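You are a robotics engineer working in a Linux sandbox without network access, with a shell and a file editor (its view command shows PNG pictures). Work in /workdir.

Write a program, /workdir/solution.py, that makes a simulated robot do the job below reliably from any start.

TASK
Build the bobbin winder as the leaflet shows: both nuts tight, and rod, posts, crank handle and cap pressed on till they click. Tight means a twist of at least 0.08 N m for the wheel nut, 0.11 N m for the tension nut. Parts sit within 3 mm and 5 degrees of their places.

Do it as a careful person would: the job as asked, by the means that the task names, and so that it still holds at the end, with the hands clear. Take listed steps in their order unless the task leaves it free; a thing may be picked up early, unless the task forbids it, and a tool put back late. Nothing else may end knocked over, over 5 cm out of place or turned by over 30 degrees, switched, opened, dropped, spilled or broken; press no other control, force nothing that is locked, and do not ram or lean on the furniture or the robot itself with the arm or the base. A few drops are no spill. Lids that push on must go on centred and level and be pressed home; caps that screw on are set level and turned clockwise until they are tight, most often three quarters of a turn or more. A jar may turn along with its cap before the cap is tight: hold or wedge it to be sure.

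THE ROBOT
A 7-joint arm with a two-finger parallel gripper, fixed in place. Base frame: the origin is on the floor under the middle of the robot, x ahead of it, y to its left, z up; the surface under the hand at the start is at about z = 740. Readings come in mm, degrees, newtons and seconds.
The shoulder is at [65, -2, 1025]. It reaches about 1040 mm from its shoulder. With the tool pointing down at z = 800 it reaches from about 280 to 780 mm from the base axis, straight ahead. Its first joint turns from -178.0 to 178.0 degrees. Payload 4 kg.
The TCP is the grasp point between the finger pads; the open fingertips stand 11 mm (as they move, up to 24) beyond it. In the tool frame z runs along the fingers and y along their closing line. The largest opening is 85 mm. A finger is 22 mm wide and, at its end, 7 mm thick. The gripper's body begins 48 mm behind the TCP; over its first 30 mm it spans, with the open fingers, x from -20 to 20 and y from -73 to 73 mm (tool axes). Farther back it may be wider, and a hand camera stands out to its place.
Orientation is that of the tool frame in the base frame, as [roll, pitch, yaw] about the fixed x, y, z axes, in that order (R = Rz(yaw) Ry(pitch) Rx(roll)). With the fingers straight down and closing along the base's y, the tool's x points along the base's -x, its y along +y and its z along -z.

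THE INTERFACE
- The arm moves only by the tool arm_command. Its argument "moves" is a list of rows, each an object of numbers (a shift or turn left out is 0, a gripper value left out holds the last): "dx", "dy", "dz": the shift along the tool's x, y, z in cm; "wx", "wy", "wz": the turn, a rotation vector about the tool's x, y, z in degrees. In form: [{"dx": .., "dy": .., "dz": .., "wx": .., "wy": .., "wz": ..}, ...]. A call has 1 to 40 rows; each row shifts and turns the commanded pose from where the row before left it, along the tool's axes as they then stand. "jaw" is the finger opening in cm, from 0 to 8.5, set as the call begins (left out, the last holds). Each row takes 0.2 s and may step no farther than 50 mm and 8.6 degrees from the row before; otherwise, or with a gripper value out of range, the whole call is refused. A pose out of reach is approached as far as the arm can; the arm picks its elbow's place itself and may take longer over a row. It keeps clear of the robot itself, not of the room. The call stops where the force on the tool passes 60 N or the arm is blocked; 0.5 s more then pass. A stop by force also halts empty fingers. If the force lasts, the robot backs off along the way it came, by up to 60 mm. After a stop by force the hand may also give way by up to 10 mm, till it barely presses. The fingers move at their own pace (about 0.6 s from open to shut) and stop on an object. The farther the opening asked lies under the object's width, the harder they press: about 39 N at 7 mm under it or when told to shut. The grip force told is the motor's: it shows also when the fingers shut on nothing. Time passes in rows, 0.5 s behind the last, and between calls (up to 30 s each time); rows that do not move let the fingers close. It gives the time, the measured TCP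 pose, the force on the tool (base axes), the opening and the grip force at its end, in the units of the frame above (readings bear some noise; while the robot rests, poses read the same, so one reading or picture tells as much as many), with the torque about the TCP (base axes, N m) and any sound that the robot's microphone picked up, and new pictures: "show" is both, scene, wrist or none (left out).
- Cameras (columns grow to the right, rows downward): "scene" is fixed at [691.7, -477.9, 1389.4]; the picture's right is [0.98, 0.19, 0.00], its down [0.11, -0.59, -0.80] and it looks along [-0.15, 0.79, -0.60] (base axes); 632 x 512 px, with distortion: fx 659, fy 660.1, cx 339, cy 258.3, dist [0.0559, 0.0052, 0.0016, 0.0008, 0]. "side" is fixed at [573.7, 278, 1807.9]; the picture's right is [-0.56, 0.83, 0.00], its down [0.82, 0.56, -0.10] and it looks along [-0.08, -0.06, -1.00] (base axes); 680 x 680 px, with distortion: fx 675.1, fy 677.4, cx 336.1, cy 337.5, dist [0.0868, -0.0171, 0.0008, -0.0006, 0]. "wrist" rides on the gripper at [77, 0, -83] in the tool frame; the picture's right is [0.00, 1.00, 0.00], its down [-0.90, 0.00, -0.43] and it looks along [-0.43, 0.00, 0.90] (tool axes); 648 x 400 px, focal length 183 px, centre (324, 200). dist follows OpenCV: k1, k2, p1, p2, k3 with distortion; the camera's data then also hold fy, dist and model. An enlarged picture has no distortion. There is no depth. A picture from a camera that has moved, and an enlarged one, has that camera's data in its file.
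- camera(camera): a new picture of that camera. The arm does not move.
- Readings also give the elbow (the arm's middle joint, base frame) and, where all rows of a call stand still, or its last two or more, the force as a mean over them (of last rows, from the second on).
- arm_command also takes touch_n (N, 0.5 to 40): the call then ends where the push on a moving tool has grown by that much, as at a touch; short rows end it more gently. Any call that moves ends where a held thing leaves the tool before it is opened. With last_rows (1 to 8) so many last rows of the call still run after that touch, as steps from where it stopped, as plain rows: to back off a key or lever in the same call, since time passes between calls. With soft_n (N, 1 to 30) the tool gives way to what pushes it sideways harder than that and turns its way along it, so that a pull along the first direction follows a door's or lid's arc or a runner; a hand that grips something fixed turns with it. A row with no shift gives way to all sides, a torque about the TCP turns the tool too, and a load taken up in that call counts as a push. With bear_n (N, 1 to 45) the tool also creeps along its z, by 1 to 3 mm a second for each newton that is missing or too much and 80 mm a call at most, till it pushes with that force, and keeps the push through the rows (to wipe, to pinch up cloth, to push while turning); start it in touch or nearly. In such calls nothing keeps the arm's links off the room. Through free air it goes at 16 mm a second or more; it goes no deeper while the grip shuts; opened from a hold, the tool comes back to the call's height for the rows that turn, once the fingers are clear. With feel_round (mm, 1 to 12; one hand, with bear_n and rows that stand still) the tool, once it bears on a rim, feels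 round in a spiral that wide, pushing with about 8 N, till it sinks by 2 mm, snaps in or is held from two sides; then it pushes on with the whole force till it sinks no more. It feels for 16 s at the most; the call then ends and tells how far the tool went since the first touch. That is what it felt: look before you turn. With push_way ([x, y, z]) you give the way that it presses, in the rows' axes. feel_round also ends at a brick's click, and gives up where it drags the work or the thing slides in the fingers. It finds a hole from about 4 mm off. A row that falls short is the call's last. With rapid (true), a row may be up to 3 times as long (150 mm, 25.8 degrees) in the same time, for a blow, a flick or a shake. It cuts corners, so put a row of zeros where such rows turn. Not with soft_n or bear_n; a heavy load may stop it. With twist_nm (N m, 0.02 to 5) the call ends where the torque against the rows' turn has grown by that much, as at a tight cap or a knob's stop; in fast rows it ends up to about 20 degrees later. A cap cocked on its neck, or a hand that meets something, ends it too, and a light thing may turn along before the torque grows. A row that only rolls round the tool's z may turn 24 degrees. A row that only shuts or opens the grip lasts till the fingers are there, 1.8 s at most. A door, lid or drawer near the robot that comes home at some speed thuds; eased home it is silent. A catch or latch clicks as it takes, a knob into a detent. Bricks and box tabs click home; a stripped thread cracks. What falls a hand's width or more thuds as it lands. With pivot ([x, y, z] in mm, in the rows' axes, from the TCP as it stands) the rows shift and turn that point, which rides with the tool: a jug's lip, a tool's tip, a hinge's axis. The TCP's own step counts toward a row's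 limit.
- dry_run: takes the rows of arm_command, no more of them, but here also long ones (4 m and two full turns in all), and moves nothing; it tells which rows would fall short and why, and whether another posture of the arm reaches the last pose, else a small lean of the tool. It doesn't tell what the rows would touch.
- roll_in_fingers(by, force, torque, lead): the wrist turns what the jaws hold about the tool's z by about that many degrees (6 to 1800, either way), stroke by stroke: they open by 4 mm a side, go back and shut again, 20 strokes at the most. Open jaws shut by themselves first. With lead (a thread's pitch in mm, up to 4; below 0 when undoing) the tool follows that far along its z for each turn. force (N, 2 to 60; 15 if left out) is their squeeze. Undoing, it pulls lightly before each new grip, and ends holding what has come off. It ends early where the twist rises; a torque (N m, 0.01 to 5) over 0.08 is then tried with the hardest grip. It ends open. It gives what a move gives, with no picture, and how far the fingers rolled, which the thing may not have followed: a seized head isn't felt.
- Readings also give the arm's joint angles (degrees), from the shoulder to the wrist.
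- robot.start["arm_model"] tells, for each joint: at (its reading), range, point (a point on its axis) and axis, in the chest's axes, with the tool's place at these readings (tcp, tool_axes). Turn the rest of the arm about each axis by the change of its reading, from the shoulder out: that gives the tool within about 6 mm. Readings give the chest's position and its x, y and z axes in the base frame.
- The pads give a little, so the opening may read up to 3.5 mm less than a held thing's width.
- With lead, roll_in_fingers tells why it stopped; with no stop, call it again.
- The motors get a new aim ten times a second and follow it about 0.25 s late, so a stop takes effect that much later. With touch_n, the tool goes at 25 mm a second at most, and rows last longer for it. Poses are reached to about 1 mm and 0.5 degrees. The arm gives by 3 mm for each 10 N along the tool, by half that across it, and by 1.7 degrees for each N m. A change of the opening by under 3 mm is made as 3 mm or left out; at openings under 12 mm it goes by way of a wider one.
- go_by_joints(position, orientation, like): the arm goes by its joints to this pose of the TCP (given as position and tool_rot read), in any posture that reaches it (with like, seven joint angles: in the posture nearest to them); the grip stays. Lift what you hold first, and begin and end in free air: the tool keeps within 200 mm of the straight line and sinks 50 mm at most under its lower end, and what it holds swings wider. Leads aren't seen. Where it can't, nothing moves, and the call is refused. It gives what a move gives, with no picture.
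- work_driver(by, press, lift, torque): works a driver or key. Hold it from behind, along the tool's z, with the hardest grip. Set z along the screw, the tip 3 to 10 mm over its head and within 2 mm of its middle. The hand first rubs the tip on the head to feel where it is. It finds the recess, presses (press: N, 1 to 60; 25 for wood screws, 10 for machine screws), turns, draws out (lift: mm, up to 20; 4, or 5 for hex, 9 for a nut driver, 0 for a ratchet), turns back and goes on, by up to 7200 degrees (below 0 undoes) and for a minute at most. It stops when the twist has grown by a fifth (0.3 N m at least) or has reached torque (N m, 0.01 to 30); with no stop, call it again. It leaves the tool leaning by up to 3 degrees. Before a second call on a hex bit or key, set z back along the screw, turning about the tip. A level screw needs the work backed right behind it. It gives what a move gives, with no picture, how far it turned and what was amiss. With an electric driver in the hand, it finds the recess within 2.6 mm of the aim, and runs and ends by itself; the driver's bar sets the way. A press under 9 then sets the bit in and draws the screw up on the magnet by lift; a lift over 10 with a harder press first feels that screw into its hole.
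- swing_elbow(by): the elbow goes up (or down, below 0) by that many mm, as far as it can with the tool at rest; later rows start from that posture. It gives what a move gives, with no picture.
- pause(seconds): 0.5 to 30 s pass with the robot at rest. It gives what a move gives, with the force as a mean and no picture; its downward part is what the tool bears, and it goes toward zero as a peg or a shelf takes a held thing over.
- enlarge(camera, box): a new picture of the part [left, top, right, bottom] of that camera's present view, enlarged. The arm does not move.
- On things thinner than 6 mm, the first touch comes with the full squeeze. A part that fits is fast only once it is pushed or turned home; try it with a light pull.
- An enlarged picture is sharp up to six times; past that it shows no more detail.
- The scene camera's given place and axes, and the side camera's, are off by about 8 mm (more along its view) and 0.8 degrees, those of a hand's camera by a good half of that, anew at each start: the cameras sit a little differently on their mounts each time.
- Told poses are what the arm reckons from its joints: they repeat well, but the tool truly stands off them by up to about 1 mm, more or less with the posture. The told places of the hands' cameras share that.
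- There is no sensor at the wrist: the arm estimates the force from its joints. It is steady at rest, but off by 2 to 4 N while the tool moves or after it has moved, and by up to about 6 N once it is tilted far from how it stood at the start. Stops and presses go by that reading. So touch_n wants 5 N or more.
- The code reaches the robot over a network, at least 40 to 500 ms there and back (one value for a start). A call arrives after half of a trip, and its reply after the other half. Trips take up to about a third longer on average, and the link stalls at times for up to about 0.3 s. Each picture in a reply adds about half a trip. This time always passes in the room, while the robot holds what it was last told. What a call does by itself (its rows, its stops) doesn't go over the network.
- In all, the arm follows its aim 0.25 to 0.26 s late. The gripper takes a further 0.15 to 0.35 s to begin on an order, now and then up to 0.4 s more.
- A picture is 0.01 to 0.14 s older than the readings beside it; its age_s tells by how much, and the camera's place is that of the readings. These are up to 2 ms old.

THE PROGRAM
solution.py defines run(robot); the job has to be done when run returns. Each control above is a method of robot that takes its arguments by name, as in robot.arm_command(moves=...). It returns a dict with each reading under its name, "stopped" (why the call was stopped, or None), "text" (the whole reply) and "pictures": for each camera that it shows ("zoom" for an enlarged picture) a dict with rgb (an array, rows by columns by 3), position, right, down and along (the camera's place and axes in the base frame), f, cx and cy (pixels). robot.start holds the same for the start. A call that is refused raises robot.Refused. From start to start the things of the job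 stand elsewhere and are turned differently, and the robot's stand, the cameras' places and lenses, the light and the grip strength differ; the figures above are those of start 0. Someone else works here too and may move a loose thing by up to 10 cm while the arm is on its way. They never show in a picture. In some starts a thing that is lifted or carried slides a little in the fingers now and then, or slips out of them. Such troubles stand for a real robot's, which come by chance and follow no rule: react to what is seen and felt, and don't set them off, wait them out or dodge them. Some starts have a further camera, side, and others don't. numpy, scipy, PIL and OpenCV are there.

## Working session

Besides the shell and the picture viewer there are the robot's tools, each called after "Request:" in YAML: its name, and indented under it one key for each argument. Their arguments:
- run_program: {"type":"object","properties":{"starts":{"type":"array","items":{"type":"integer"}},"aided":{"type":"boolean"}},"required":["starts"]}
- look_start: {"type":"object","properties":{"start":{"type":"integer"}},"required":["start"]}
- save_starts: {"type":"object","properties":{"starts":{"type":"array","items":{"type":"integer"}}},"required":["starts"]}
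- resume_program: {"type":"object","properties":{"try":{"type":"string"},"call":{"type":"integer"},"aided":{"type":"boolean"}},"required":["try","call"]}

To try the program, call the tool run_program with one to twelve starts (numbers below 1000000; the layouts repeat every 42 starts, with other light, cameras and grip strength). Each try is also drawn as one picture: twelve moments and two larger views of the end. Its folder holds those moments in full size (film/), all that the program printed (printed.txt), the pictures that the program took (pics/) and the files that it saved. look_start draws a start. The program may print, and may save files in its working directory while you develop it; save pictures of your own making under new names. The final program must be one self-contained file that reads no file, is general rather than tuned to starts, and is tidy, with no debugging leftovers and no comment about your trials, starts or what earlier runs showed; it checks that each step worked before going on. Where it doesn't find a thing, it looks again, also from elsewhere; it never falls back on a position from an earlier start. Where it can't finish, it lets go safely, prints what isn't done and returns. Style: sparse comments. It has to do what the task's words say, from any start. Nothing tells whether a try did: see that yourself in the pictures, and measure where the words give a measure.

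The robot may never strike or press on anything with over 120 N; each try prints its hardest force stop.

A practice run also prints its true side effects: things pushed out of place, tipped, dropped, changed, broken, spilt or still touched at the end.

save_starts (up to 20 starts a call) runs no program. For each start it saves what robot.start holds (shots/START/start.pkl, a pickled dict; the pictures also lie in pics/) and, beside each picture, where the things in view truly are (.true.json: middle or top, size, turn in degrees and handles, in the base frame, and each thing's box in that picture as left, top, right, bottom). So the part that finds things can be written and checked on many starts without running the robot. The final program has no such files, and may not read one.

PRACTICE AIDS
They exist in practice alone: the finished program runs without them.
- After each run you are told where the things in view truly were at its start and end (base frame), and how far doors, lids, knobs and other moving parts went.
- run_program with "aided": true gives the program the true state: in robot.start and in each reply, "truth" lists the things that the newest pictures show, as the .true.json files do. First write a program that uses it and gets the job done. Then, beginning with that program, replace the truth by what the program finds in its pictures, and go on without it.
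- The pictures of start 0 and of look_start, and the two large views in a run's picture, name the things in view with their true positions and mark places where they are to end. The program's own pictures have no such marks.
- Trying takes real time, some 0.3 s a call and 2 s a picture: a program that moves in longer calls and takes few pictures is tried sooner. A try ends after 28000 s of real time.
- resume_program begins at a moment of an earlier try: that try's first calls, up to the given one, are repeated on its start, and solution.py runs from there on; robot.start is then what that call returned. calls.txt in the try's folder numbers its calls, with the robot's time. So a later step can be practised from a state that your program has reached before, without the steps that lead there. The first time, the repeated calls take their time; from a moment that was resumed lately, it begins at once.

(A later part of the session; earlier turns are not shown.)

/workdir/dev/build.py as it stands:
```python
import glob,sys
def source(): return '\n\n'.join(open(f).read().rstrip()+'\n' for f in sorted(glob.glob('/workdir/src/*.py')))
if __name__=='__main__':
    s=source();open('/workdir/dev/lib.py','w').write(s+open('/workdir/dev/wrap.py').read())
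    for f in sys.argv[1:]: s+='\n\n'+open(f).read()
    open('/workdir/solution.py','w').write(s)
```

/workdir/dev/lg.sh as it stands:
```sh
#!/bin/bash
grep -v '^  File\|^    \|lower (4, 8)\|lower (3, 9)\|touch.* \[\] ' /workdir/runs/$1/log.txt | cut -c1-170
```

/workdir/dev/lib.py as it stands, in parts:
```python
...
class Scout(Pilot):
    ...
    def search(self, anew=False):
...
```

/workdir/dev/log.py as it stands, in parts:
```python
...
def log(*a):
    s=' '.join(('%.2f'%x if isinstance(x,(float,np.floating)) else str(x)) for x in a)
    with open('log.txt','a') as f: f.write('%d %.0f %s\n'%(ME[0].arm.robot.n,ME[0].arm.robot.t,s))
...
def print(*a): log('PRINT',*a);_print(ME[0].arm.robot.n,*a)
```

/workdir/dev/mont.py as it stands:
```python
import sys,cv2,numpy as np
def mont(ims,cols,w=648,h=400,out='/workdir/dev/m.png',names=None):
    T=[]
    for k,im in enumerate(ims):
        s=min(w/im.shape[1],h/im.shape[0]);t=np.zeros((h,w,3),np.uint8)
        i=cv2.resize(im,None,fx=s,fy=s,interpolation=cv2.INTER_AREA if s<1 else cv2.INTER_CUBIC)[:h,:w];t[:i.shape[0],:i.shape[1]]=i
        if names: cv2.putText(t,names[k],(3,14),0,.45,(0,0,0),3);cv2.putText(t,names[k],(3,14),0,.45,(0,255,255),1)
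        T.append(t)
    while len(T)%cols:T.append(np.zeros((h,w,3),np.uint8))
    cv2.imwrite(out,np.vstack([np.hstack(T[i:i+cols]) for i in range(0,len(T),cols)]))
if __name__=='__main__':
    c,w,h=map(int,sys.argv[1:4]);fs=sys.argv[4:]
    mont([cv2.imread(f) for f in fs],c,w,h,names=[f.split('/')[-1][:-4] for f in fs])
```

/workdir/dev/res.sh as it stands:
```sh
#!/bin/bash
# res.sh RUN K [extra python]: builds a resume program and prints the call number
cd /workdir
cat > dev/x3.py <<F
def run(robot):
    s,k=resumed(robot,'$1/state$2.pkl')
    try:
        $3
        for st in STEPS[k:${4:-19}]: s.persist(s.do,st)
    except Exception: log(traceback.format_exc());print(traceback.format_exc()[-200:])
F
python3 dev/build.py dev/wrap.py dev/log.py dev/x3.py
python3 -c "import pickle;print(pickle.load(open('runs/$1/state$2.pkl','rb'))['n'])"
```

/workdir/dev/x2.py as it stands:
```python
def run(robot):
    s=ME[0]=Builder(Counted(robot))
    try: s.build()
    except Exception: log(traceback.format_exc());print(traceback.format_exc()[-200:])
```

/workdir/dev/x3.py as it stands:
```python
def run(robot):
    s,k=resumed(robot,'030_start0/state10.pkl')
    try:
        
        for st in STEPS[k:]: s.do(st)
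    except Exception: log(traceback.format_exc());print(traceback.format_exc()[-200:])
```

Request:
run_program:
  starts: [1,2,3,4,5,6]
  aided: true

```text
start 1: the program ran to its end; ended at 1876 s after 1244 calls; force stops 0; side effects: none; picture: runs/032_start1/film.png
truly, at the start (base frame, mm): winder base middle [251.0, -392.0, 775.0], turned -135.0 degrees; brass collar middle [186.0, -320.0, 745.0], turned -150.0 degrees; brass collar middle [141.0, -237.0, 745.0], turned 177.0 degrees; drive wheel middle [24.0, -547.0, 753.0], turned 173.0 degrees; tyred spindle middle [549.0, -346.0, 764.0], turned -12.0 degrees; tension disc middle [371.0, -109.0, 766.0], turned -135.0 degrees; tension disc middle [330.0, -150.0, 766.0], turned -135.0 degrees; tension spring middle [216.0, -215.0, 748.0], turned 164.0 degrees; spool seat middle [281.0, -556.0, 744.0], turned -74.0 degrees; large spool middle [154.0, -657.0, 769.0], turned -26.0 degrees; metal bobbin middle [380.0, -23.0, 745.0], turned -10.0 degrees; metal bobbin middle [194.0, -246.0, 745.0], turned -18.0 degrees; metal bobbin middle [659.0, -263.0, 745.0], turned 178.0 degrees; wheel nut middle [610.0, -320.0, 746.0], turned -83.0 degrees; crank handle middle [218.0, -783.0, 748.0], turned -137.0 degrees; tension nut middle [419.0, -416.0, 746.0], turned 109.0 degrees
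truly, at the end (base frame, mm): winder base middle [251.0, -392.0, 775.0], turned -135.0 degrees; brass collar middle [192.0, -463.0, 767.0], turned 172.0 degrees; brass collar middle [236.0, -419.0, 767.0], turned 113.0 degrees; drive wheel middle [192.0, -463.0, 785.0], turned -144.0 degrees; tyred spindle middle [235.0, -420.0, 796.0], turned -147.0 degrees; tension disc middle [272.0, -370.0, 764.0], turned -84.0 degrees; tension disc middle [265.0, -318.0, 772.0], turned 173.0 degrees; tension spring middle [216.0, -215.0, 748.0], turned 164.0 degrees; spool seat middle [281.0, -556.0, 744.0], turned -74.0 degrees; large spool middle [154.0, -657.0, 769.0], turned -26.0 degrees; metal bobbin middle [380.0, -23.0, 745.0], turned -10.0 degrees; metal bobbin middle [194.0, -246.0, 745.0], turned -18.0 degrees; metal bobbin middle [659.0, -263.0, 745.0], turned 178.0 degrees; wheel nut middle [192.0, -463.0, 806.0], turned 141.0 degrees; crank handle middle [161.0, -486.0, 800.0], turned -159.0 degrees; tension nut middle [419.0, -416.0, 746.0], turned 109.0 degrees
376 Setback: stopped in row 4: the held thing left the tool; the commanded pose is now the measured one.
642 Setback: the tension disc is not at its place.
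755 Setback: there is no way to take the tension disc.
900 Setback: there is no way to take the tension disc.
1005 Setback: there is no way to take the tension disc.
1130 Setback: there is no way to take the tension disc.
1242 Setback: there is no way to take the tension disc.
1242 Not done: tension disc, tension spring, tension nut, white post, red post, spool rod, spool seat, large spool, cap, metal bobbin, metal bobbin, metal bobbin

start 2: the program ran to its end; ended at 1819 s after 1009 calls; force stops 0; side effects: none; picture: runs/032_start2/film.png
truly, at the start (base frame, mm): winder base middle [591.0, 266.0, 775.0], turned 158.0 degrees; brass collar middle [305.0, 316.0, 745.0], turned 38.0 degrees; brass collar middle [280.0, 482.0, 745.0], turned 31.0 degrees; drive wheel middle [932.0, 125.0, 753.0], turned -91.0 degrees; tyred spindle middle [395.0, 215.0, 764.0], turned 25.0 degrees; tension disc middle [321.0, 371.0, 766.0], turned -45.0 degrees; tension disc middle [362.0, 330.0, 766.0], turned -45.0 degrees; tension spring middle [195.0, 387.0, 748.0], turned 96.0 degrees; spool seat middle [749.0, 102.0, 744.0], turned 12.0 degrees; large spool middle [857.0, 207.0, 769.0], turned 47.0 degrees; metal bobbin middle [497.0, 94.0, 745.0], turned -14.0 degrees; metal bobbin middle [568.0, 558.0, 745.0], turned -114.0 degrees; metal bobbin middle [491.0, 593.0, 745.0], turned -153.0 degrees; wheel nut middle [436.0, 387.0, 762.0], turned -92.0 degrees; crank handle middle [797.0, 44.0, 748.0], turned 85.0 degrees; tension nut middle [252.0, 379.0, 746.0], turned -119.0 degrees
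truly, at the end (base frame, mm): winder base middle [591.0, 266.0, 775.0], turned 158.0 degrees; brass collar middle [503.0, 293.0, 767.0], turned -46.0 degrees; brass collar middle [561.0, 270.0, 767.0], turned 39.0 degrees; drive wheel middle [503.0, 293.0, 785.0], turned 160.0 degrees; tyred spindle middle [560.0, 269.0, 796.0], turned -20.0 degrees; tension disc middle [665.0, 282.0, 777.0], turned -46.0 degrees; tension disc middle [665.0, 282.0, 772.0], turned -120.0 degrees; tension spring middle [665.0, 282.0, 788.0], turned 51.0 degrees; spool seat middle [678.0, 192.0, 773.0], turned 5.0 degrees; large spool middle [678.0, 191.0, 806.0], turned 92.0 degrees; metal bobbin middle [620.0, 205.0, 767.0], turned -58.0 degrees; metal bobbin middle [580.0, 217.0, 767.0], turned -46.0 degrees; metal bobbin middle [560.0, 269.0, 813.0], turned -150.0 degrees; wheel nut middle [503.0, 293.0, 806.0], turned -135.0 degrees; crank handle middle [467.0, 307.0, 800.0], turned 149.0 degrees; tension nut middle [664.0, 281.0, 802.0], turned 154.0 degrees
1007 The bobbin winder is built.

start 3: the program ran to its end; ended at 2231 s after 1591 calls; force stops 0; side effects: none; picture: runs/032_start3/film.png
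truly, at the start (base frame, mm): winder base middle [542.0, -177.0, 775.0], turned 96.0 degrees; brass collar middle [450.0, 35.0, 745.0], turned -57.0 degrees; brass collar middle [347.0, -31.0, 745.0], turned 51.0 degrees; drive wheel middle [349.0, -306.0, 753.0], turned -120.0 degrees; tyred spindle middle [438.0, 167.0, 780.0], turned -152.0 degrees; tension disc middle [345.0, 213.0, 766.0], turned -91.0 degrees; tension disc middle [344.0, 155.0, 766.0], turned -91.0 degrees; tension spring middle [597.0, 205.0, 764.0], turned -179.0 degrees; spool seat middle [483.0, -440.0, 744.0], turned 59.0 degrees; large spool middle [360.0, -185.0, 769.0], turned 161.0 degrees; metal bobbin middle [304.0, 60.0, 745.0], turned 100.0 degrees; metal bobbin middle [604.0, 75.0, 745.0], turned -80.0 degrees; metal bobbin middle [413.0, 255.0, 761.0], turned 65.0 degrees; wheel nut middle [663.0, 213.0, 746.0], turned -46.0 degrees; crank handle middle [406.0, -475.0, 748.0], turned -150.0 degrees; tension nut middle [518.0, 105.0, 750.0], turned 1.0 degrees
truly, at the end (base frame, mm): winder base middle [542.0, -177.0, 775.0], turned 96.0 degrees; brass collar middle [525.0, -87.0, 767.0], turned -161.0 degrees; brass collar middle [531.0, -148.0, 767.0], turned 113.0 degrees; drive wheel middle [524.0, -87.0, 785.0], turned 95.0 degrees; tyred spindle middle [531.0, -148.0, 796.0], turned 101.0 degrees; tension disc middle [590.0, -235.0, 777.0], turned 103.0 degrees; tension disc middle [590.0, -235.0, 772.0], turned -113.0 degrees; tension spring middle [591.0, -234.0, 788.0], turned -61.0 degrees; spool seat middle [518.0, -288.0, 773.0], turned 28.0 degrees; large spool middle [518.0, -288.0, 806.0], turned 143.0 degrees; metal bobbin middle [493.0, -191.0, 767.0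], turned 135.0 degrees; metal bobbin middle [502.0, -231.0, 767.0], turned 150.0 degrees; metal bobbin middle [531.0, -148.0, 813.0], turned -108.0 degrees; wheel nut middle [524.0, -86.0, 806.0], turned 31.0 degrees; crank handle middle [521.0, -48.0, 800.0], turned 54.0 degrees; tension nut middle [590.0, -234.0, 802.0], turned -50.0 degrees
174 Setback: stopped in row 1: the held thing left the tool; the commanded pose is now the measured one.
339 Setback: stopped in row 2: the held thing left the tool; the commanded pose is now the measured one.
521 Setback: the fingers met something beside the wheel nut.
1044 Setback: the tension nut would not go on.
1589 The bobbin winder is built.

start 4: the program ran to its end; ended at 2105 s after 1088 calls; force stops 0; side effects: none; picture: runs/032_start4/film.png
truly, at the start (base frame, mm): winder base middle [553.0, 254.0, 775.0], turned -47.0 degrees; brass collar middle [379.0, 662.0, 745.0], turned 27.0 degrees; brass collar middle [233.0, 288.0, 745.0], turned 72.0 degrees; drive wheel middle [666.0, -5.0, 753.0], turned -109.0 degrees; tyred spindle middle [366.0, 215.0, 764.0], turned 116.0 degrees; tension disc middle [250.0, 371.0, 766.0], turned -45.0 degrees; tension disc middle [291.0, 330.0, 766.0], turned -45.0 degrees; tension spring middle [346.0, 262.0, 748.0], turned 98.0 degrees; spool seat middle [533.0, 99.0, 744.0], turned 48.0 degrees; large spool middle [910.0, 123.0, 769.0], turned 42.0 degrees; metal bobbin middle [344.0, 531.0, 761.0], turned -2.0 degrees; metal bobbin middle [163.0, 393.0, 745.0], turned -25.0 degrees; metal bobbin middle [529.0, 474.0, 745.0], turned 158.0 degrees; wheel nut middle [362.0, 331.0, 752.0], turned -162.0 degrees; crank handle middle [448.0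, 204.0, 748.0], turned 44.0 degrees; tension nut middle [284.0, 560.0, 746.0], turned -113.0 degrees
truly, at the end (base frame, mm): winder base middle [553.0, 255.0, 775.0], turned -47.0 degrees; brass collar middle [580.0, 238.0, 767.0], turned -26.0 degrees; brass collar middle [622.0, 193.0, 767.0], turned 11.0 degrees; drive wheel middle [622.0, 193.0, 785.0], turned -50.0 degrees; tyred spindle middle [580.0, 238.0, 796.0], turned 72.0 degrees; tension disc middle [480.0, 271.0, 777.0], turned -145.0 degrees; tension disc middle [481.0, 272.0, 772.0], turned -131.0 degrees; tension spring middle [480.0, 273.0, 788.0], turned 51.0 degrees; spool seat middle [506.0, 359.0, 773.0], turned 142.0 degrees; large spool middle [506.0, 358.0, 806.0], turned 129.0 degrees; metal bobbin middle [584.0, 295.0, 767.0], turned 105.0 degrees; metal bobbin middle [579.0, 238.0, 813.0], turned -101.0 degrees; metal bobbin middle [553.0, 322.0, 767.0], turned 112.0 degrees; wheel nut middle [621.0, 193.0, 806.0], turned -84.0 degrees; crank handle middle [647.0, 163.0, 800.0], turned -62.0 degrees; tension nut middle [480.0, 272.0, 802.0], turned -121.0 degrees
223 Setback: the drive wheel is not where it was.
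1086 The bobbin winder is built.

start 5: the program ran to its end; ended at 2516 s after 1681 calls; force stops 0; side effects: none; picture: runs/032_start5/film.png
truly, at the start (base frame, mm): winder base middle [500.0, 171.0, 775.0], turned 128.0 degrees; brass collar middle [409.0, 79.0, 745.0], turned -27.0 degrees; brass collar middle [295.0, 243.0, 745.0], turned 31.0 degrees; drive wheel middle [691.0, 0.0, 753.0], turned -63.0 degrees; tyred spindle middle [235.0, 409.0, 780.0], turned -54.0 degrees; tension disc middle [215.0, 335.0, 766.0], turned -45.0 degrees; tension disc middle [256.0, 294.0, 766.0], turned -45.0 degrees; tension spring middle [295.0, 416.0, 764.0], turned 77.0 degrees; spool seat middle [641.0, -129.0, 744.0], turned -7.0 degrees; large spool middle [805.0, 139.0, 769.0], turned -162.0 degrees; metal bobbin middle [631.0, 277.0, 745.0], turned -139.0 degrees; metal bobbin middle [205.0, 260.0, 745.0], turned 130.0 degrees; metal bobbin middle [260.0, 552.0, 745.0], turned -113.0 degrees; wheel nut middle [242.0, 516.0, 752.0], turned -140.0 degrees; crank handle middle [728.0, -108.0, 748.0], turned 10.0 degrees; tension nut middle [360.0, 134.0, 746.0], turned 46.0 degrees
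truly, at the end (base frame, mm): winder base middle [501.0, 172.0, 775.0], turned 128.0 degrees; brass collar middle [475.0, 191.0, 767.0], turned -116.0 degrees; brass collar middle [438.0, 239.0, 767.0], turned 1.0 degrees; drive wheel middle [438.0, 239.0, 785.0], turned 125.0 degrees; tyred spindle middle [476.0, 190.0, 796.0], turned -128.0 degrees; tension disc middle [572.0, 149.0, 777.0], turned -172.0 degrees; tension disc middle [572.0, 148.0, 772.0], turned -105.0 degrees; tension spring middle [571.0, 148.0, 788.0], turned 7.0 degrees; spool seat middle [539.0, 65.0, 773.0], turned -19.0 degrees; large spool middle [538.0, 64.0, 806.0], turned -100.0 degrees; metal bobbin middle [495.0, 103.0, 767.0], turned -45.0 degrees; metal bobbin middle [466.0, 135.0, 767.0], turned 1.0 degrees; metal bobbin middle [476.0, 190.0, 813.0], turned -172.0 degrees; wheel nut middle [438.0, 239.0, 806.0], turned 136.0 degrees; crank handle middle [415.0, 271.0, 800.0], turned 155.0 degrees; tension nut middle [572.0, 148.0, 802.0], turned 11.0 degrees
773 Setback: stopped in row 7: the held thing left the tool; the commanded pose is now the measured one.
1095 Setback: the cap would not go on.
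1355 Setback: the cap would not go on.
1679 The bobbin winder is built.

start 6: the program ran to its end; ended at 1760 s after 1078 calls; force stops 0; side effects: none; picture: runs/032_start6/film.png
truly, at the start (base frame, mm): winder base middle [455.0, -150.0, 775.0], turned -90.0 degrees; brass collar middle [345.0, 205.0, 761.0], turned -48.0 degrees; brass collar middle [419.0, 116.0, 761.0], turned -80.0 degrees; drive wheel middle [395.0, -400.0, 753.0], turned -154.0 degrees; tyred spindle middle [622.0, 192.0, 764.0], turned 28.0 degrees; tension disc middle [339.0, 135.0, 766.0], turned -90.0 degrees; tension disc middle [339.0, 77.0, 766.0], turned -90.0 degrees; tension spring middle [277.0, -1.0, 748.0], turned -11.0 degrees; spool seat middle [491.0, -512.0, 744.0], turned -15.0 degrees; large spool middle [330.0, -180.0, 769.0], turned -102.0 degrees; metal bobbin middle [589.0, -201.0, 745.0], turned 60.0 degrees; metal bobbin middle [587.0, -91.0, 745.0], turned -174.0 degrees; metal bobbin middle [347.0, -95.0, 745.0], turned 32.0 degrees; wheel nut middle [568.0, 13.0, 746.0], turned 16.0 degrees; crank handle middle [542.0, -422.0, 748.0], turned -163.0 degrees; tension nut middle [285.0, 208.0, 746.0], turned -83.0 degrees
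truly, at the end (base frame, mm): winder base middle [455.0, -150.0, 775.0], turned -90.0 degrees; brass collar middle [463.0, -180.0, 767.0], turned -72.0 degrees; brass collar middle [463.0, -241.0, 767.0], turned -170.0 degrees; drive wheel middle [463.0, -241.0, 785.0], turned -89.0 degrees; tyred spindle middle [463.0, -180.0, 796.0], turned -61.0 degrees; tension disc middle [413.0, -88.0, 777.0], turned 165.0 degrees; tension disc middle [413.0, -87.0, 772.0], turned 171.0 degrees; tension spring middle [414.0, -89.0, 788.0], turned -112.0 degrees; spool seat middle [491.0, -42.0, 773.0], turned -149.0 degrees; large spool middle [492.0, -41.0, 806.0], turned -154.0 degrees; metal bobbin middle [505.0, -142.0, 767.0], turned -45.0 degrees; metal bobbin middle [501.0, -100.0, 767.0], turned 81.0 degrees; metal bobbin middle [463.0, -180.0, 813.0], turned -44.0 degrees; wheel nut middle [463.0, -242.0, 806.0], turned -174.0 degrees; crank handle middle [464.0, -280.0, 800.0], turned -106.0 degrees; tension nut middle [413.0, -88.0, 802.0], turned 141.0 degrees
181 Setback: the brass collar is not where it was.
1076 The bobbin winder is built.
```

```bash
cd /workdir
cat > dev/odd.py <<'E'
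import sys,re,glob,numpy as np
for d in sorted(sum((glob.glob('/workdir/runs/'+a+('*' if '_' not in a else '')) for a in sys.argv[1:]),[])):
    print('==',d.split('/')[-1]);step='';tries=[];n0=0
    def flush():
        if len(tries)>1: print(n0,step,'tries',' '.join(tries))
        tries.clear()
    for l in open(d+'/log.txt'):
        l=re.sub(' +',' ',l.strip());v=[np.array(x.split(),float) for x in re.findall(r'\[([-\d. e+]+)\]',l)];w=l.split();odd=False
        if len(w)<3: continue
        if w[2] in('STEP','PRINT'): flush()
        if w[2]=='STEP': step=' '.join(w[3:-2])
        elif w[2]=='held': odd='SLID' in l or abs(v[0]).max()>1.2 or float(re.search(r' a(-?[\d.]+)',l)[1])<.22
        elif w[2]=='lower' and '(1.2, 7)' in l: n0=w[0] if not tries else n0;tries.append('%.1f'%v[0][2]);odd=abs(v[0][:2]).max()>1.8
        elif w[2]=='lower': odd='(1.2, 12)' in l
        elif w[2]=='check': odd='None' in l or float(re.search(r' a (-?[\d.]+)',l)[1])<.33 or abs(v[0][:2]).max()>1.8
        elif w[2]=='inspect': odd=float(w[-1])<.31 or abs(v[1]).max()>4
        elif w[2]=='base': odd=abs(v[0]).max()>1.8
        elif w[2]=='survey': odd='missing []' not in l
        elif w[2]=='stop': odd='touch' not in l and 'snap' not in l
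        elif w[2] in('PRINT','Traceback'): odd='built' not in l
        if odd: print(w[0],'<%s>'%step,' '.join(w[2:])[:130])
    flush()
E
python3 dev/odd.py 032
```

```text
== 032_start1
376 <5 crank handle> stop arm_command stopped in row 4: the held thing left the tool [] [ 0.6 -0.3 0.6]
376 <5 crank handle> PRINT Setback: stopped in row 4: the held thing left the tool; the commanded pose is now the measured one.
585 6 tension disc tries 39.0 39.2 0.1
625 <7 tension disc> held [ 0.26 -0.03 0. ] 0.0deg s-1 a0.12 | [-3.59 -0.24 2.29] -5.6deg s33 a0.44 SLID
633 <7 tension disc> lower (1.2, 12) [-0.01 -0.66 26.28] F [ 0.1 0.4 -1. ]
642 <7 tension disc> check tension disc None [-0.05 0.61 -4.09] a 0.56
642 <7 tension disc> PRINT Setback: the tension disc is not at its place.
755 <7 tension disc> PRINT Setback: there is no way to take the tension disc.
900 <7 tension disc> PRINT Setback: there is no way to take the tension disc.
1005 <7 tension disc> PRINT Setback: there is no way to take the tension disc.
1130 <7 tension disc> PRINT Setback: there is no way to take the tension disc.
1242 <7 tension disc> PRINT Setback: there is no way to take the tension disc.
1242 <7 tension disc> PRINT Not done: tension disc, tension spring, tension nut, white post, red post, spool rod, spool seat, large spool, cap, metal bo
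== 032_start2
592 10 white post tries 11.9 12.4 2.6
659 11 red post tries 12.2 13.2 2.6
723 12 spool rod tries 11.6 11.6 1.9
== 032_start3
174 <1 brass collar> stop arm_command stopped in row 1: the held thing left the tool [] [0.5 0.5 0.3]
174 <1 brass collar> PRINT Setback: stopped in row 1: the held thing left the tool; the commanded pose is now the measured one.
339 <2 drive wheel> stop arm_command stopped in row 2: the held thing left the tool [] [-0.8 -0.6 0.3]
339 <2 drive wheel> PRINT Setback: stopped in row 2: the held thing left the tool; the commanded pose is now the measured one.
521 <4 wheel nut> PRINT Setback: the fingers met something beside the wheel nut.
673 <4 wheel nut> base [-0.83 2.09 -0.12] z 762.14
700 <4 wheel nut> check wheel nut 6.12 [-0.1 -1.97 6.12] a 0.57
713 <4 wheel nut> check wheel nut -0.62 [-0.01 -1.95 -0.62] a 0.51
677 4 wheel nut tries 7.5 7.7 2.4
719 <5 crank handle> check drive wheel 0.47 [ 0.51 -2.25 0.47] a 0.54 yaw 155.80
748 <5 crank handle> check drive wheel 0.51 [ 0.63 -2.14 0.51] a 0.55 yaw 0.71
770 <5 crank handle> base [ 1.29 -2.14 0.03] z 762.17
916 <9 tension nut> held [ 1.05 -0.04 0. ] 0.0deg s16 a0.32 | [-3.85 0.03 7.22] -5.2deg s31 a0.42 SLID
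922 9 tension nut tries 9.5 9.8 9.7 10.0 9.9 9.7 9.8 9.9 9.9 9.7 9.7 10.0 9.7 9.6 9.3 9.5 9.6 9.7
1044 <9 tension nut> PRINT Setback: the tension nut would not go on.
1213 10 white post tries 13.5 13.4 2.9
1406 14 large spool tries 69.6 69.6 0.8
1565 <18 metal bobbin> held [ 1.84 -0.02 0. ] 0.0deg s-3 a0.12 | [ 0.2 0.04 -6.42] -1.0deg s60 a0.59 SLID
== 032_start4
223 <2 drive wheel> inspect drive wheel [675. 5. 752.] moved [10.05 9.92 0.04] tilt 0 a 0.01
223 <2 drive wheel> PRINT Setback: the drive wheel is not where it was.
756 11 red post tries 11.5 12.3 12.3 12.2 2.1
1015 <17 metal bobbin> held [ 0.91 -0.84 0. ] -0.0deg s3 a0.17 | [ 2.6 -0.02 0.62] -0.8deg s72 a0.64
1021 <17 metal bobbin> held [2.13 0.58 0. ] 0.0deg s59 a0.55 | [1.79 0.78 0.58] -0.5deg s62 a0.57
== 032_start5
220 <2 drive wheel> held [ 0.63 -0.27 0. ] -0.2deg s29 a0.21 | [-0.28 -0.05 4.42] 0.2deg s252 a0.55 SLID
447 <7 tension disc> held [-0.54 0. -0. ] -0.0deg s-7 a0.07 | [ 2.83 -0.13 -6.22] 2.7deg s38 a0.49 SLID
504 <7 tension disc> lower (1.2, 12) [ 0.43 -0.79 6.63] F [-0.5 -0.3 -0.2]
452 7 tension disc tries 35.3 35.2 35.4 35.4 35.5 35.5 35.1 35.1 6.6
773 <13 spool seat> stop arm_command stopped in row 7: the held thing left the tool [] [ 0.7 -0.4 1.8]
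773 <13 spool seat> PRINT Setback: stopped in row 7: the held thing left the tool; the commanded pose is now the measured one.
979 <15 cap> held [-0.27 -0.14 -0. ] -0.0deg s2 a0.01 | [ 1.18 -0.15 -3.24] -22.9deg s39 a0.43 SLID
981 <15 cap> base [ 2.29 -2.29 0.03] z 761.48
984 15 cap tries 15.0 16.0 15.1 15.7 15.3 15.3 15.7 14.7 15.4 15.1 14.6 13.9 13.5 9.8 9.6 14.2 14.7 15.2
1095 <15 cap> PRINT Setback: the cap would not go on.
1229 <15 cap> base [ 2.03 -2.67 0.04] z 761.60
1233 15 cap tries 11.3 11.2 11.3 11.3 11.4 11.0 11.1 11.3 11.2 11.2 11.2 11.2 11.2 10.4 11.2 11.1 11.1 11.0
1355 <15 cap> PRINT Setback: the cap would not go on.
1566 <16 metal bobbin> held [0.2 0.15 0. ] -0.0deg s-21 a-0.01 | [-1.68 0.1 -3.23] -2.3deg s52 a0.54 SLID
1572 16 metal bobbin tries 11.0 10.9 1.0
1613 <17 metal bobbin> held [-1.24 0.07 -0.01] 0.2deg s34 a0.39 | [ 0.21 0.01 -2.63] -0.7deg s57 a0.56 SLID
== 032_start6
181 <1 brass collar> inspect brass collar [338. 212. 761.] moved [-6.89 7.02 0.04] tilt 0 a 0.02
181 <1 brass collar> PRINT Setback: the brass collar is not where it was.
718 10 white post tries 13.1 13.3 2.4
```

```bash
cd /workdir/runs && python3 ../dev/mont.py 4 300 300 032_start1/d0625_held.jpg $(ls 032_start3/d09[01]*_held.jpg | head -2) $(ls 032_start5/d097*_held.jpg| head -2) 032_start5/d0447_held.jpg 032_start4/d1015_held.jpg 032_start3/d1565_held.jpg; python3 - <<'E'
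import cv2,numpy as np
a=cv2.imread('/workdir/dev/m.png');b=np.hstack([cv2.imread('032_start1/d0755_see.jpg')[:,:600],cv2.imread(sorted(__import__('glob').glob('032_start3/d051*_see.jpg')+__import__('glob').glob('032_start3/d051*_check.jpg'))[-1])[:,:600]])
cv2.imwrite('/workdir/dev/m.png',np.vstack([a,b]))
E
awk '$1>=500 && $1<=521' 032_start3/log.txt | cut -c1-170; awk '$1>=900 && $1<=923' 032_start3/log.txt | cut -c1-170; awk '$1>=965 && $1<=985' 032_start5/log.txt | cut -c1-170
```

```text
501 501   lower (1.2, 7) [-0.08  0.27  0.85] F [ 0.3 -0.1  1.7]
510 512  check tyred spindle -0.49 [-0.3  -0.25 -0.49] a 0.48
510 512 STEP 4 wheel nut cpu 78.66
518 523  inspect wheel nut [663. 214. 747.] moved [-0.02  0.46  0.02] tilt 0 a 0.60
518 523   plan 0.49 tilts 0 0 w 26.00 37.00 37.00 drop 0 held [ 0.    0.   24.89] q [20. 61.  0. 59. -0. 60. -4.] [-10.  37.  -0.  98.  -0.  45. -81.]
520 529   lower (3, 9) [ 0.85 -0.07  1.94] F [-1.9 -0.9  1.3]
521 530 PRINT Setback: the fingers met something beside the wheel nut.
905 1164  inspect tension nut [518. 105. 750.] moved [-0.15  0.07 -0.33] tilt 90 a 0.55
905 1164   plan 3.67 tilts 37 53 w 22.00 33.00 33.00 drop 0 held [ 1.01  0.   22.77] q [-11.  50.  -0. 103. -51.  49. 143.] [-49.  63.  -0.  70. -51.  77. -46.]
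907 1169   lower (3, 9) [-0.45  0.56 -0.72] F [-0.3  2.3 -1.3]
910 1172   held [0.12 0.05 0.  ] 0.0deg s27 a0.45 | [-0.21  0.02  1.35] 3.8deg s29 a0.44 
911 1173   took 20.40 20.40 32.00
916 1184   held [ 1.05 -0.04  0.  ] 0.0deg s16 a0.32 | [-3.85  0.03  7.22] -5.2deg s31 a0.42 SLID
918 1184   base [-0.77 -0.83 -0.13] z 762.17
919 1186   lower (4, 8) [ 0.05 -0.41  0.3 ] F [ 0.9 -1.6 -1.9]
921 1189    stop arm_command stopped in row 7: touch [] [-2.9  1.6 -0.1]
922 1191    stop arm_command stopped in row 6: touch [] [-2.8  1.8  0.4]
922 1191   lower (1.2, 7) [ 0.05 -1.11  9.5 ] F [-2.2  2.2  2.4]
969 1714  inspect cap [267. 465. 764.] moved [ 0.05  0.09 -0.19] tilt 0 a 0.67
969 1714   plan 0.49 tilts 0 0 w 24 35.00 35.00 drop 0 held [ 0.    0.   24.54] q [ 66.  45.   0.  93.  -0.  42. -51.] [  8.  35.   0.  95.  -0.  50. -67.]
971 1719   lower (3, 9) [-0.29  0.4  -0.25] F [ 1.3 -1.8 -1.8]
974 1722   held [-0.02 -0.12  0.  ] 0.0deg s36 a0.45 | [ 0.82 -0.09  0.05] -19.5deg s41 a0.45 
975 1724   took 23.50 23.50 32.70
979 1729   held [-0.27 -0.14 -0.  ] -0.0deg s2 a0.01 | [ 1.18 -0.15 -3.24] -22.9deg s39 a0.43 SLID
981 1729   base [ 2.29 -2.29  0.03] z 761.48
982 1732   lower (4, 8) [0.37 1.58 0.11] F [ 3.  -4.2 -0.2]
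984 1735    stop arm_command stopped in row 4: touch [] [ 0.8 -2.6  1.3]
984 1735   lower (1.2, 7) [-0.13  1.48 15.01] F [-0.6 -0.8 -2.2]
```

View /workdir/dev/m.png

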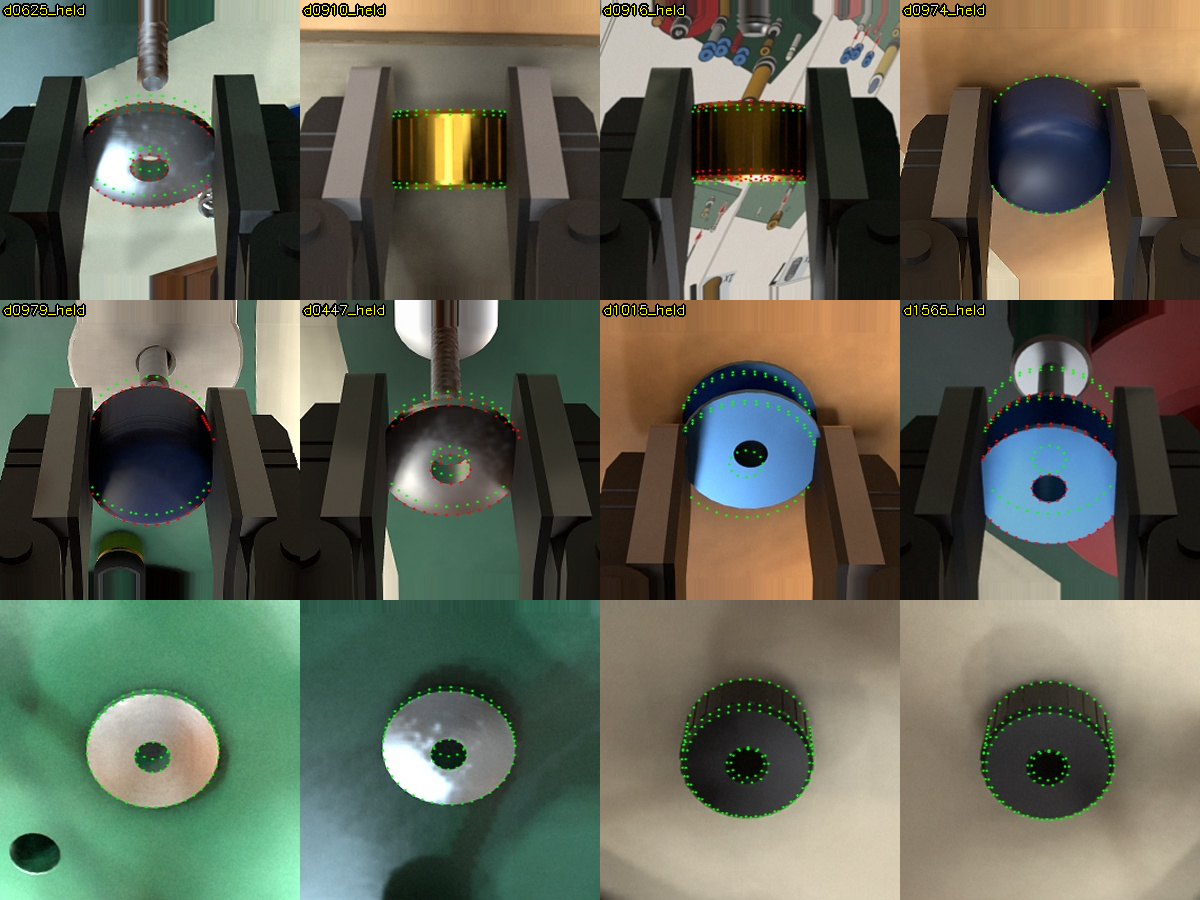

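```bash
cd /workdir && cat > /tmp/a.py <<'E'
import re,glob,numpy as np
np.set_printoptions(precision=2,suppress=True,linewidth=200)
A=[];B=[];G=[]
for f in glob.glob('/workdir/runs/032*/log.txt')+['/workdir/runs/024_start0/log.txt']:
    for l in open(f):
        if 'lower' not in l: continue
        v=np.array(re.findall(r'\[([-\d. e+]+)\]',l)[0].split(),float)
        if '(4, 8)' in l: a=v;B.append(v)
        if '(3, 9)' in l: G.append(v)
        if '(1.2, 7)' in l and v[2]>7: A.append([*a[:2],*v[:2]])
A=np.array(A);print(len(A),A.std(0),np.corrcoef(A.T)[[0,1],[2,3]],np.std(B,0),np.mean(G,0),np.std(G,0),np.abs(G).max(0))
E
python3 /tmp/a.py; awk '$1>=1229 && $1<=1300' runs/032_start5/log.txt | grep lower | cut -c1-100; grep -h "roll" runs/032*/log.txt | grep twist | awk '{print $5,$10}' | tr '\n' ' '; grep -h snap runs/032*/log.txt | awk '{print $NF}' | tr '\n' ' '
```

```text
96 [0.36 0.36 0.34 0.43] [0.41 0.53] [0.37 0.37 0.49] [-0.01 -0.   -0.2 ] [0.4  0.33 0.55] [0.96 1.07 1.94]
1230 1978   lower (4, 8) [-0.01 -0.23  0.35] F [-1.6 -0.5  0.2]
1233 1984   lower (1.2, 7) [ 0.09  0.07 11.35] F [ 0.3 -1.7 -0.1]
1237 1988   lower (4, 8) [-0.65  0.06 -0.05] F [-0.7  0.3  1.3]
1240 1993   lower (1.2, 7) [ 0.15  0.16 11.25] F [0. 0. 1.]
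1244 1997   lower (4, 8) [ 0.35  0.21 -0.36] F [ 0.5 -0.3  0.8]
1247 2002   lower (1.2, 7) [ 0.15  0.51 11.34] F [-1.3  1.1  0.2]
1251 2006   lower (4, 8) [ 0.07 -0.18 -0.66] F [-0.8  0.4  0.9]
1254 2012   lower (1.2, 7) [ 0.17 -0.28 11.34] F [-0.6  0.5  1.5]
1258 2016   lower (4, 8) [ 0.04 -0.03 -0.27] F [ 0.  -0.7 -0.9]
1261 2021   lower (1.2, 7) [ 0.64 -0.63 11.43] F [-1.2  0.3  0.3]
1265 2025   lower (4, 8) [ 0.26  0.22 -0.37] F [-0.1 -0.8  0.5]
1268 2030   lower (1.2, 7) [ 0.56 -0.08 11.03] F [ 1.   0.4 -0.8]
1272 2034   lower (4, 8) [-0.46 -0.6   0.42] F [1.1 0.4 1. ]
1275 2040   lower (1.2, 7) [ 0.54 -0.2  11.12] F [-1.   0.4 -0.1]
1281 2044   lower (4, 8) [ 0.48 -0.05 -0.05] F [ 0.1 -0.2  0.3]
1284 2050   lower (1.2, 7) [ 0.38 -0.15 11.35] F [ 0.6  0.7 -0.2]
1288 2054   lower (4, 8) [ 0.1   0.67 -0.35] F [-1.1  0.1  0.9]
1291 2059   lower (1.2, 7) [ 0.5   0.47 11.25] F [-0.4 -1.4  0.3]
1295 2063   lower (4, 8) [ 0.45  0.43 -0.05] F [-0.2 -0.7  1.4]
1298 2068   lower (1.2, 7) [ 0.65  0.23 11.25] F [0.2 0.5 0.7]
900, 361.00 90, 2.00 900, 410.00 90, 1.00 900, 439.00 90, 1.00 900, 373.00 90, 11.00 900, 373.00 90, 2.00 900, 373.00 90, 2.00 900, 412.00 90, 11.00 900, 552.00 90, 1.00 900, 412.00 90, 11.00 900, 360.00 90, 2.00 900, 335.00 90, 1.00 19.2] 16.6] 16.7] 26.2] 20.3] ] 15.6] 14.3] 22.7] 13.6] 24.5] 9.5] 16.3] 9.9] 20.8] 25.1] 18.3] 18.9] 29.6] ] 25.3] 18.7] 15.2] 21.5] ] 21.5] 
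```

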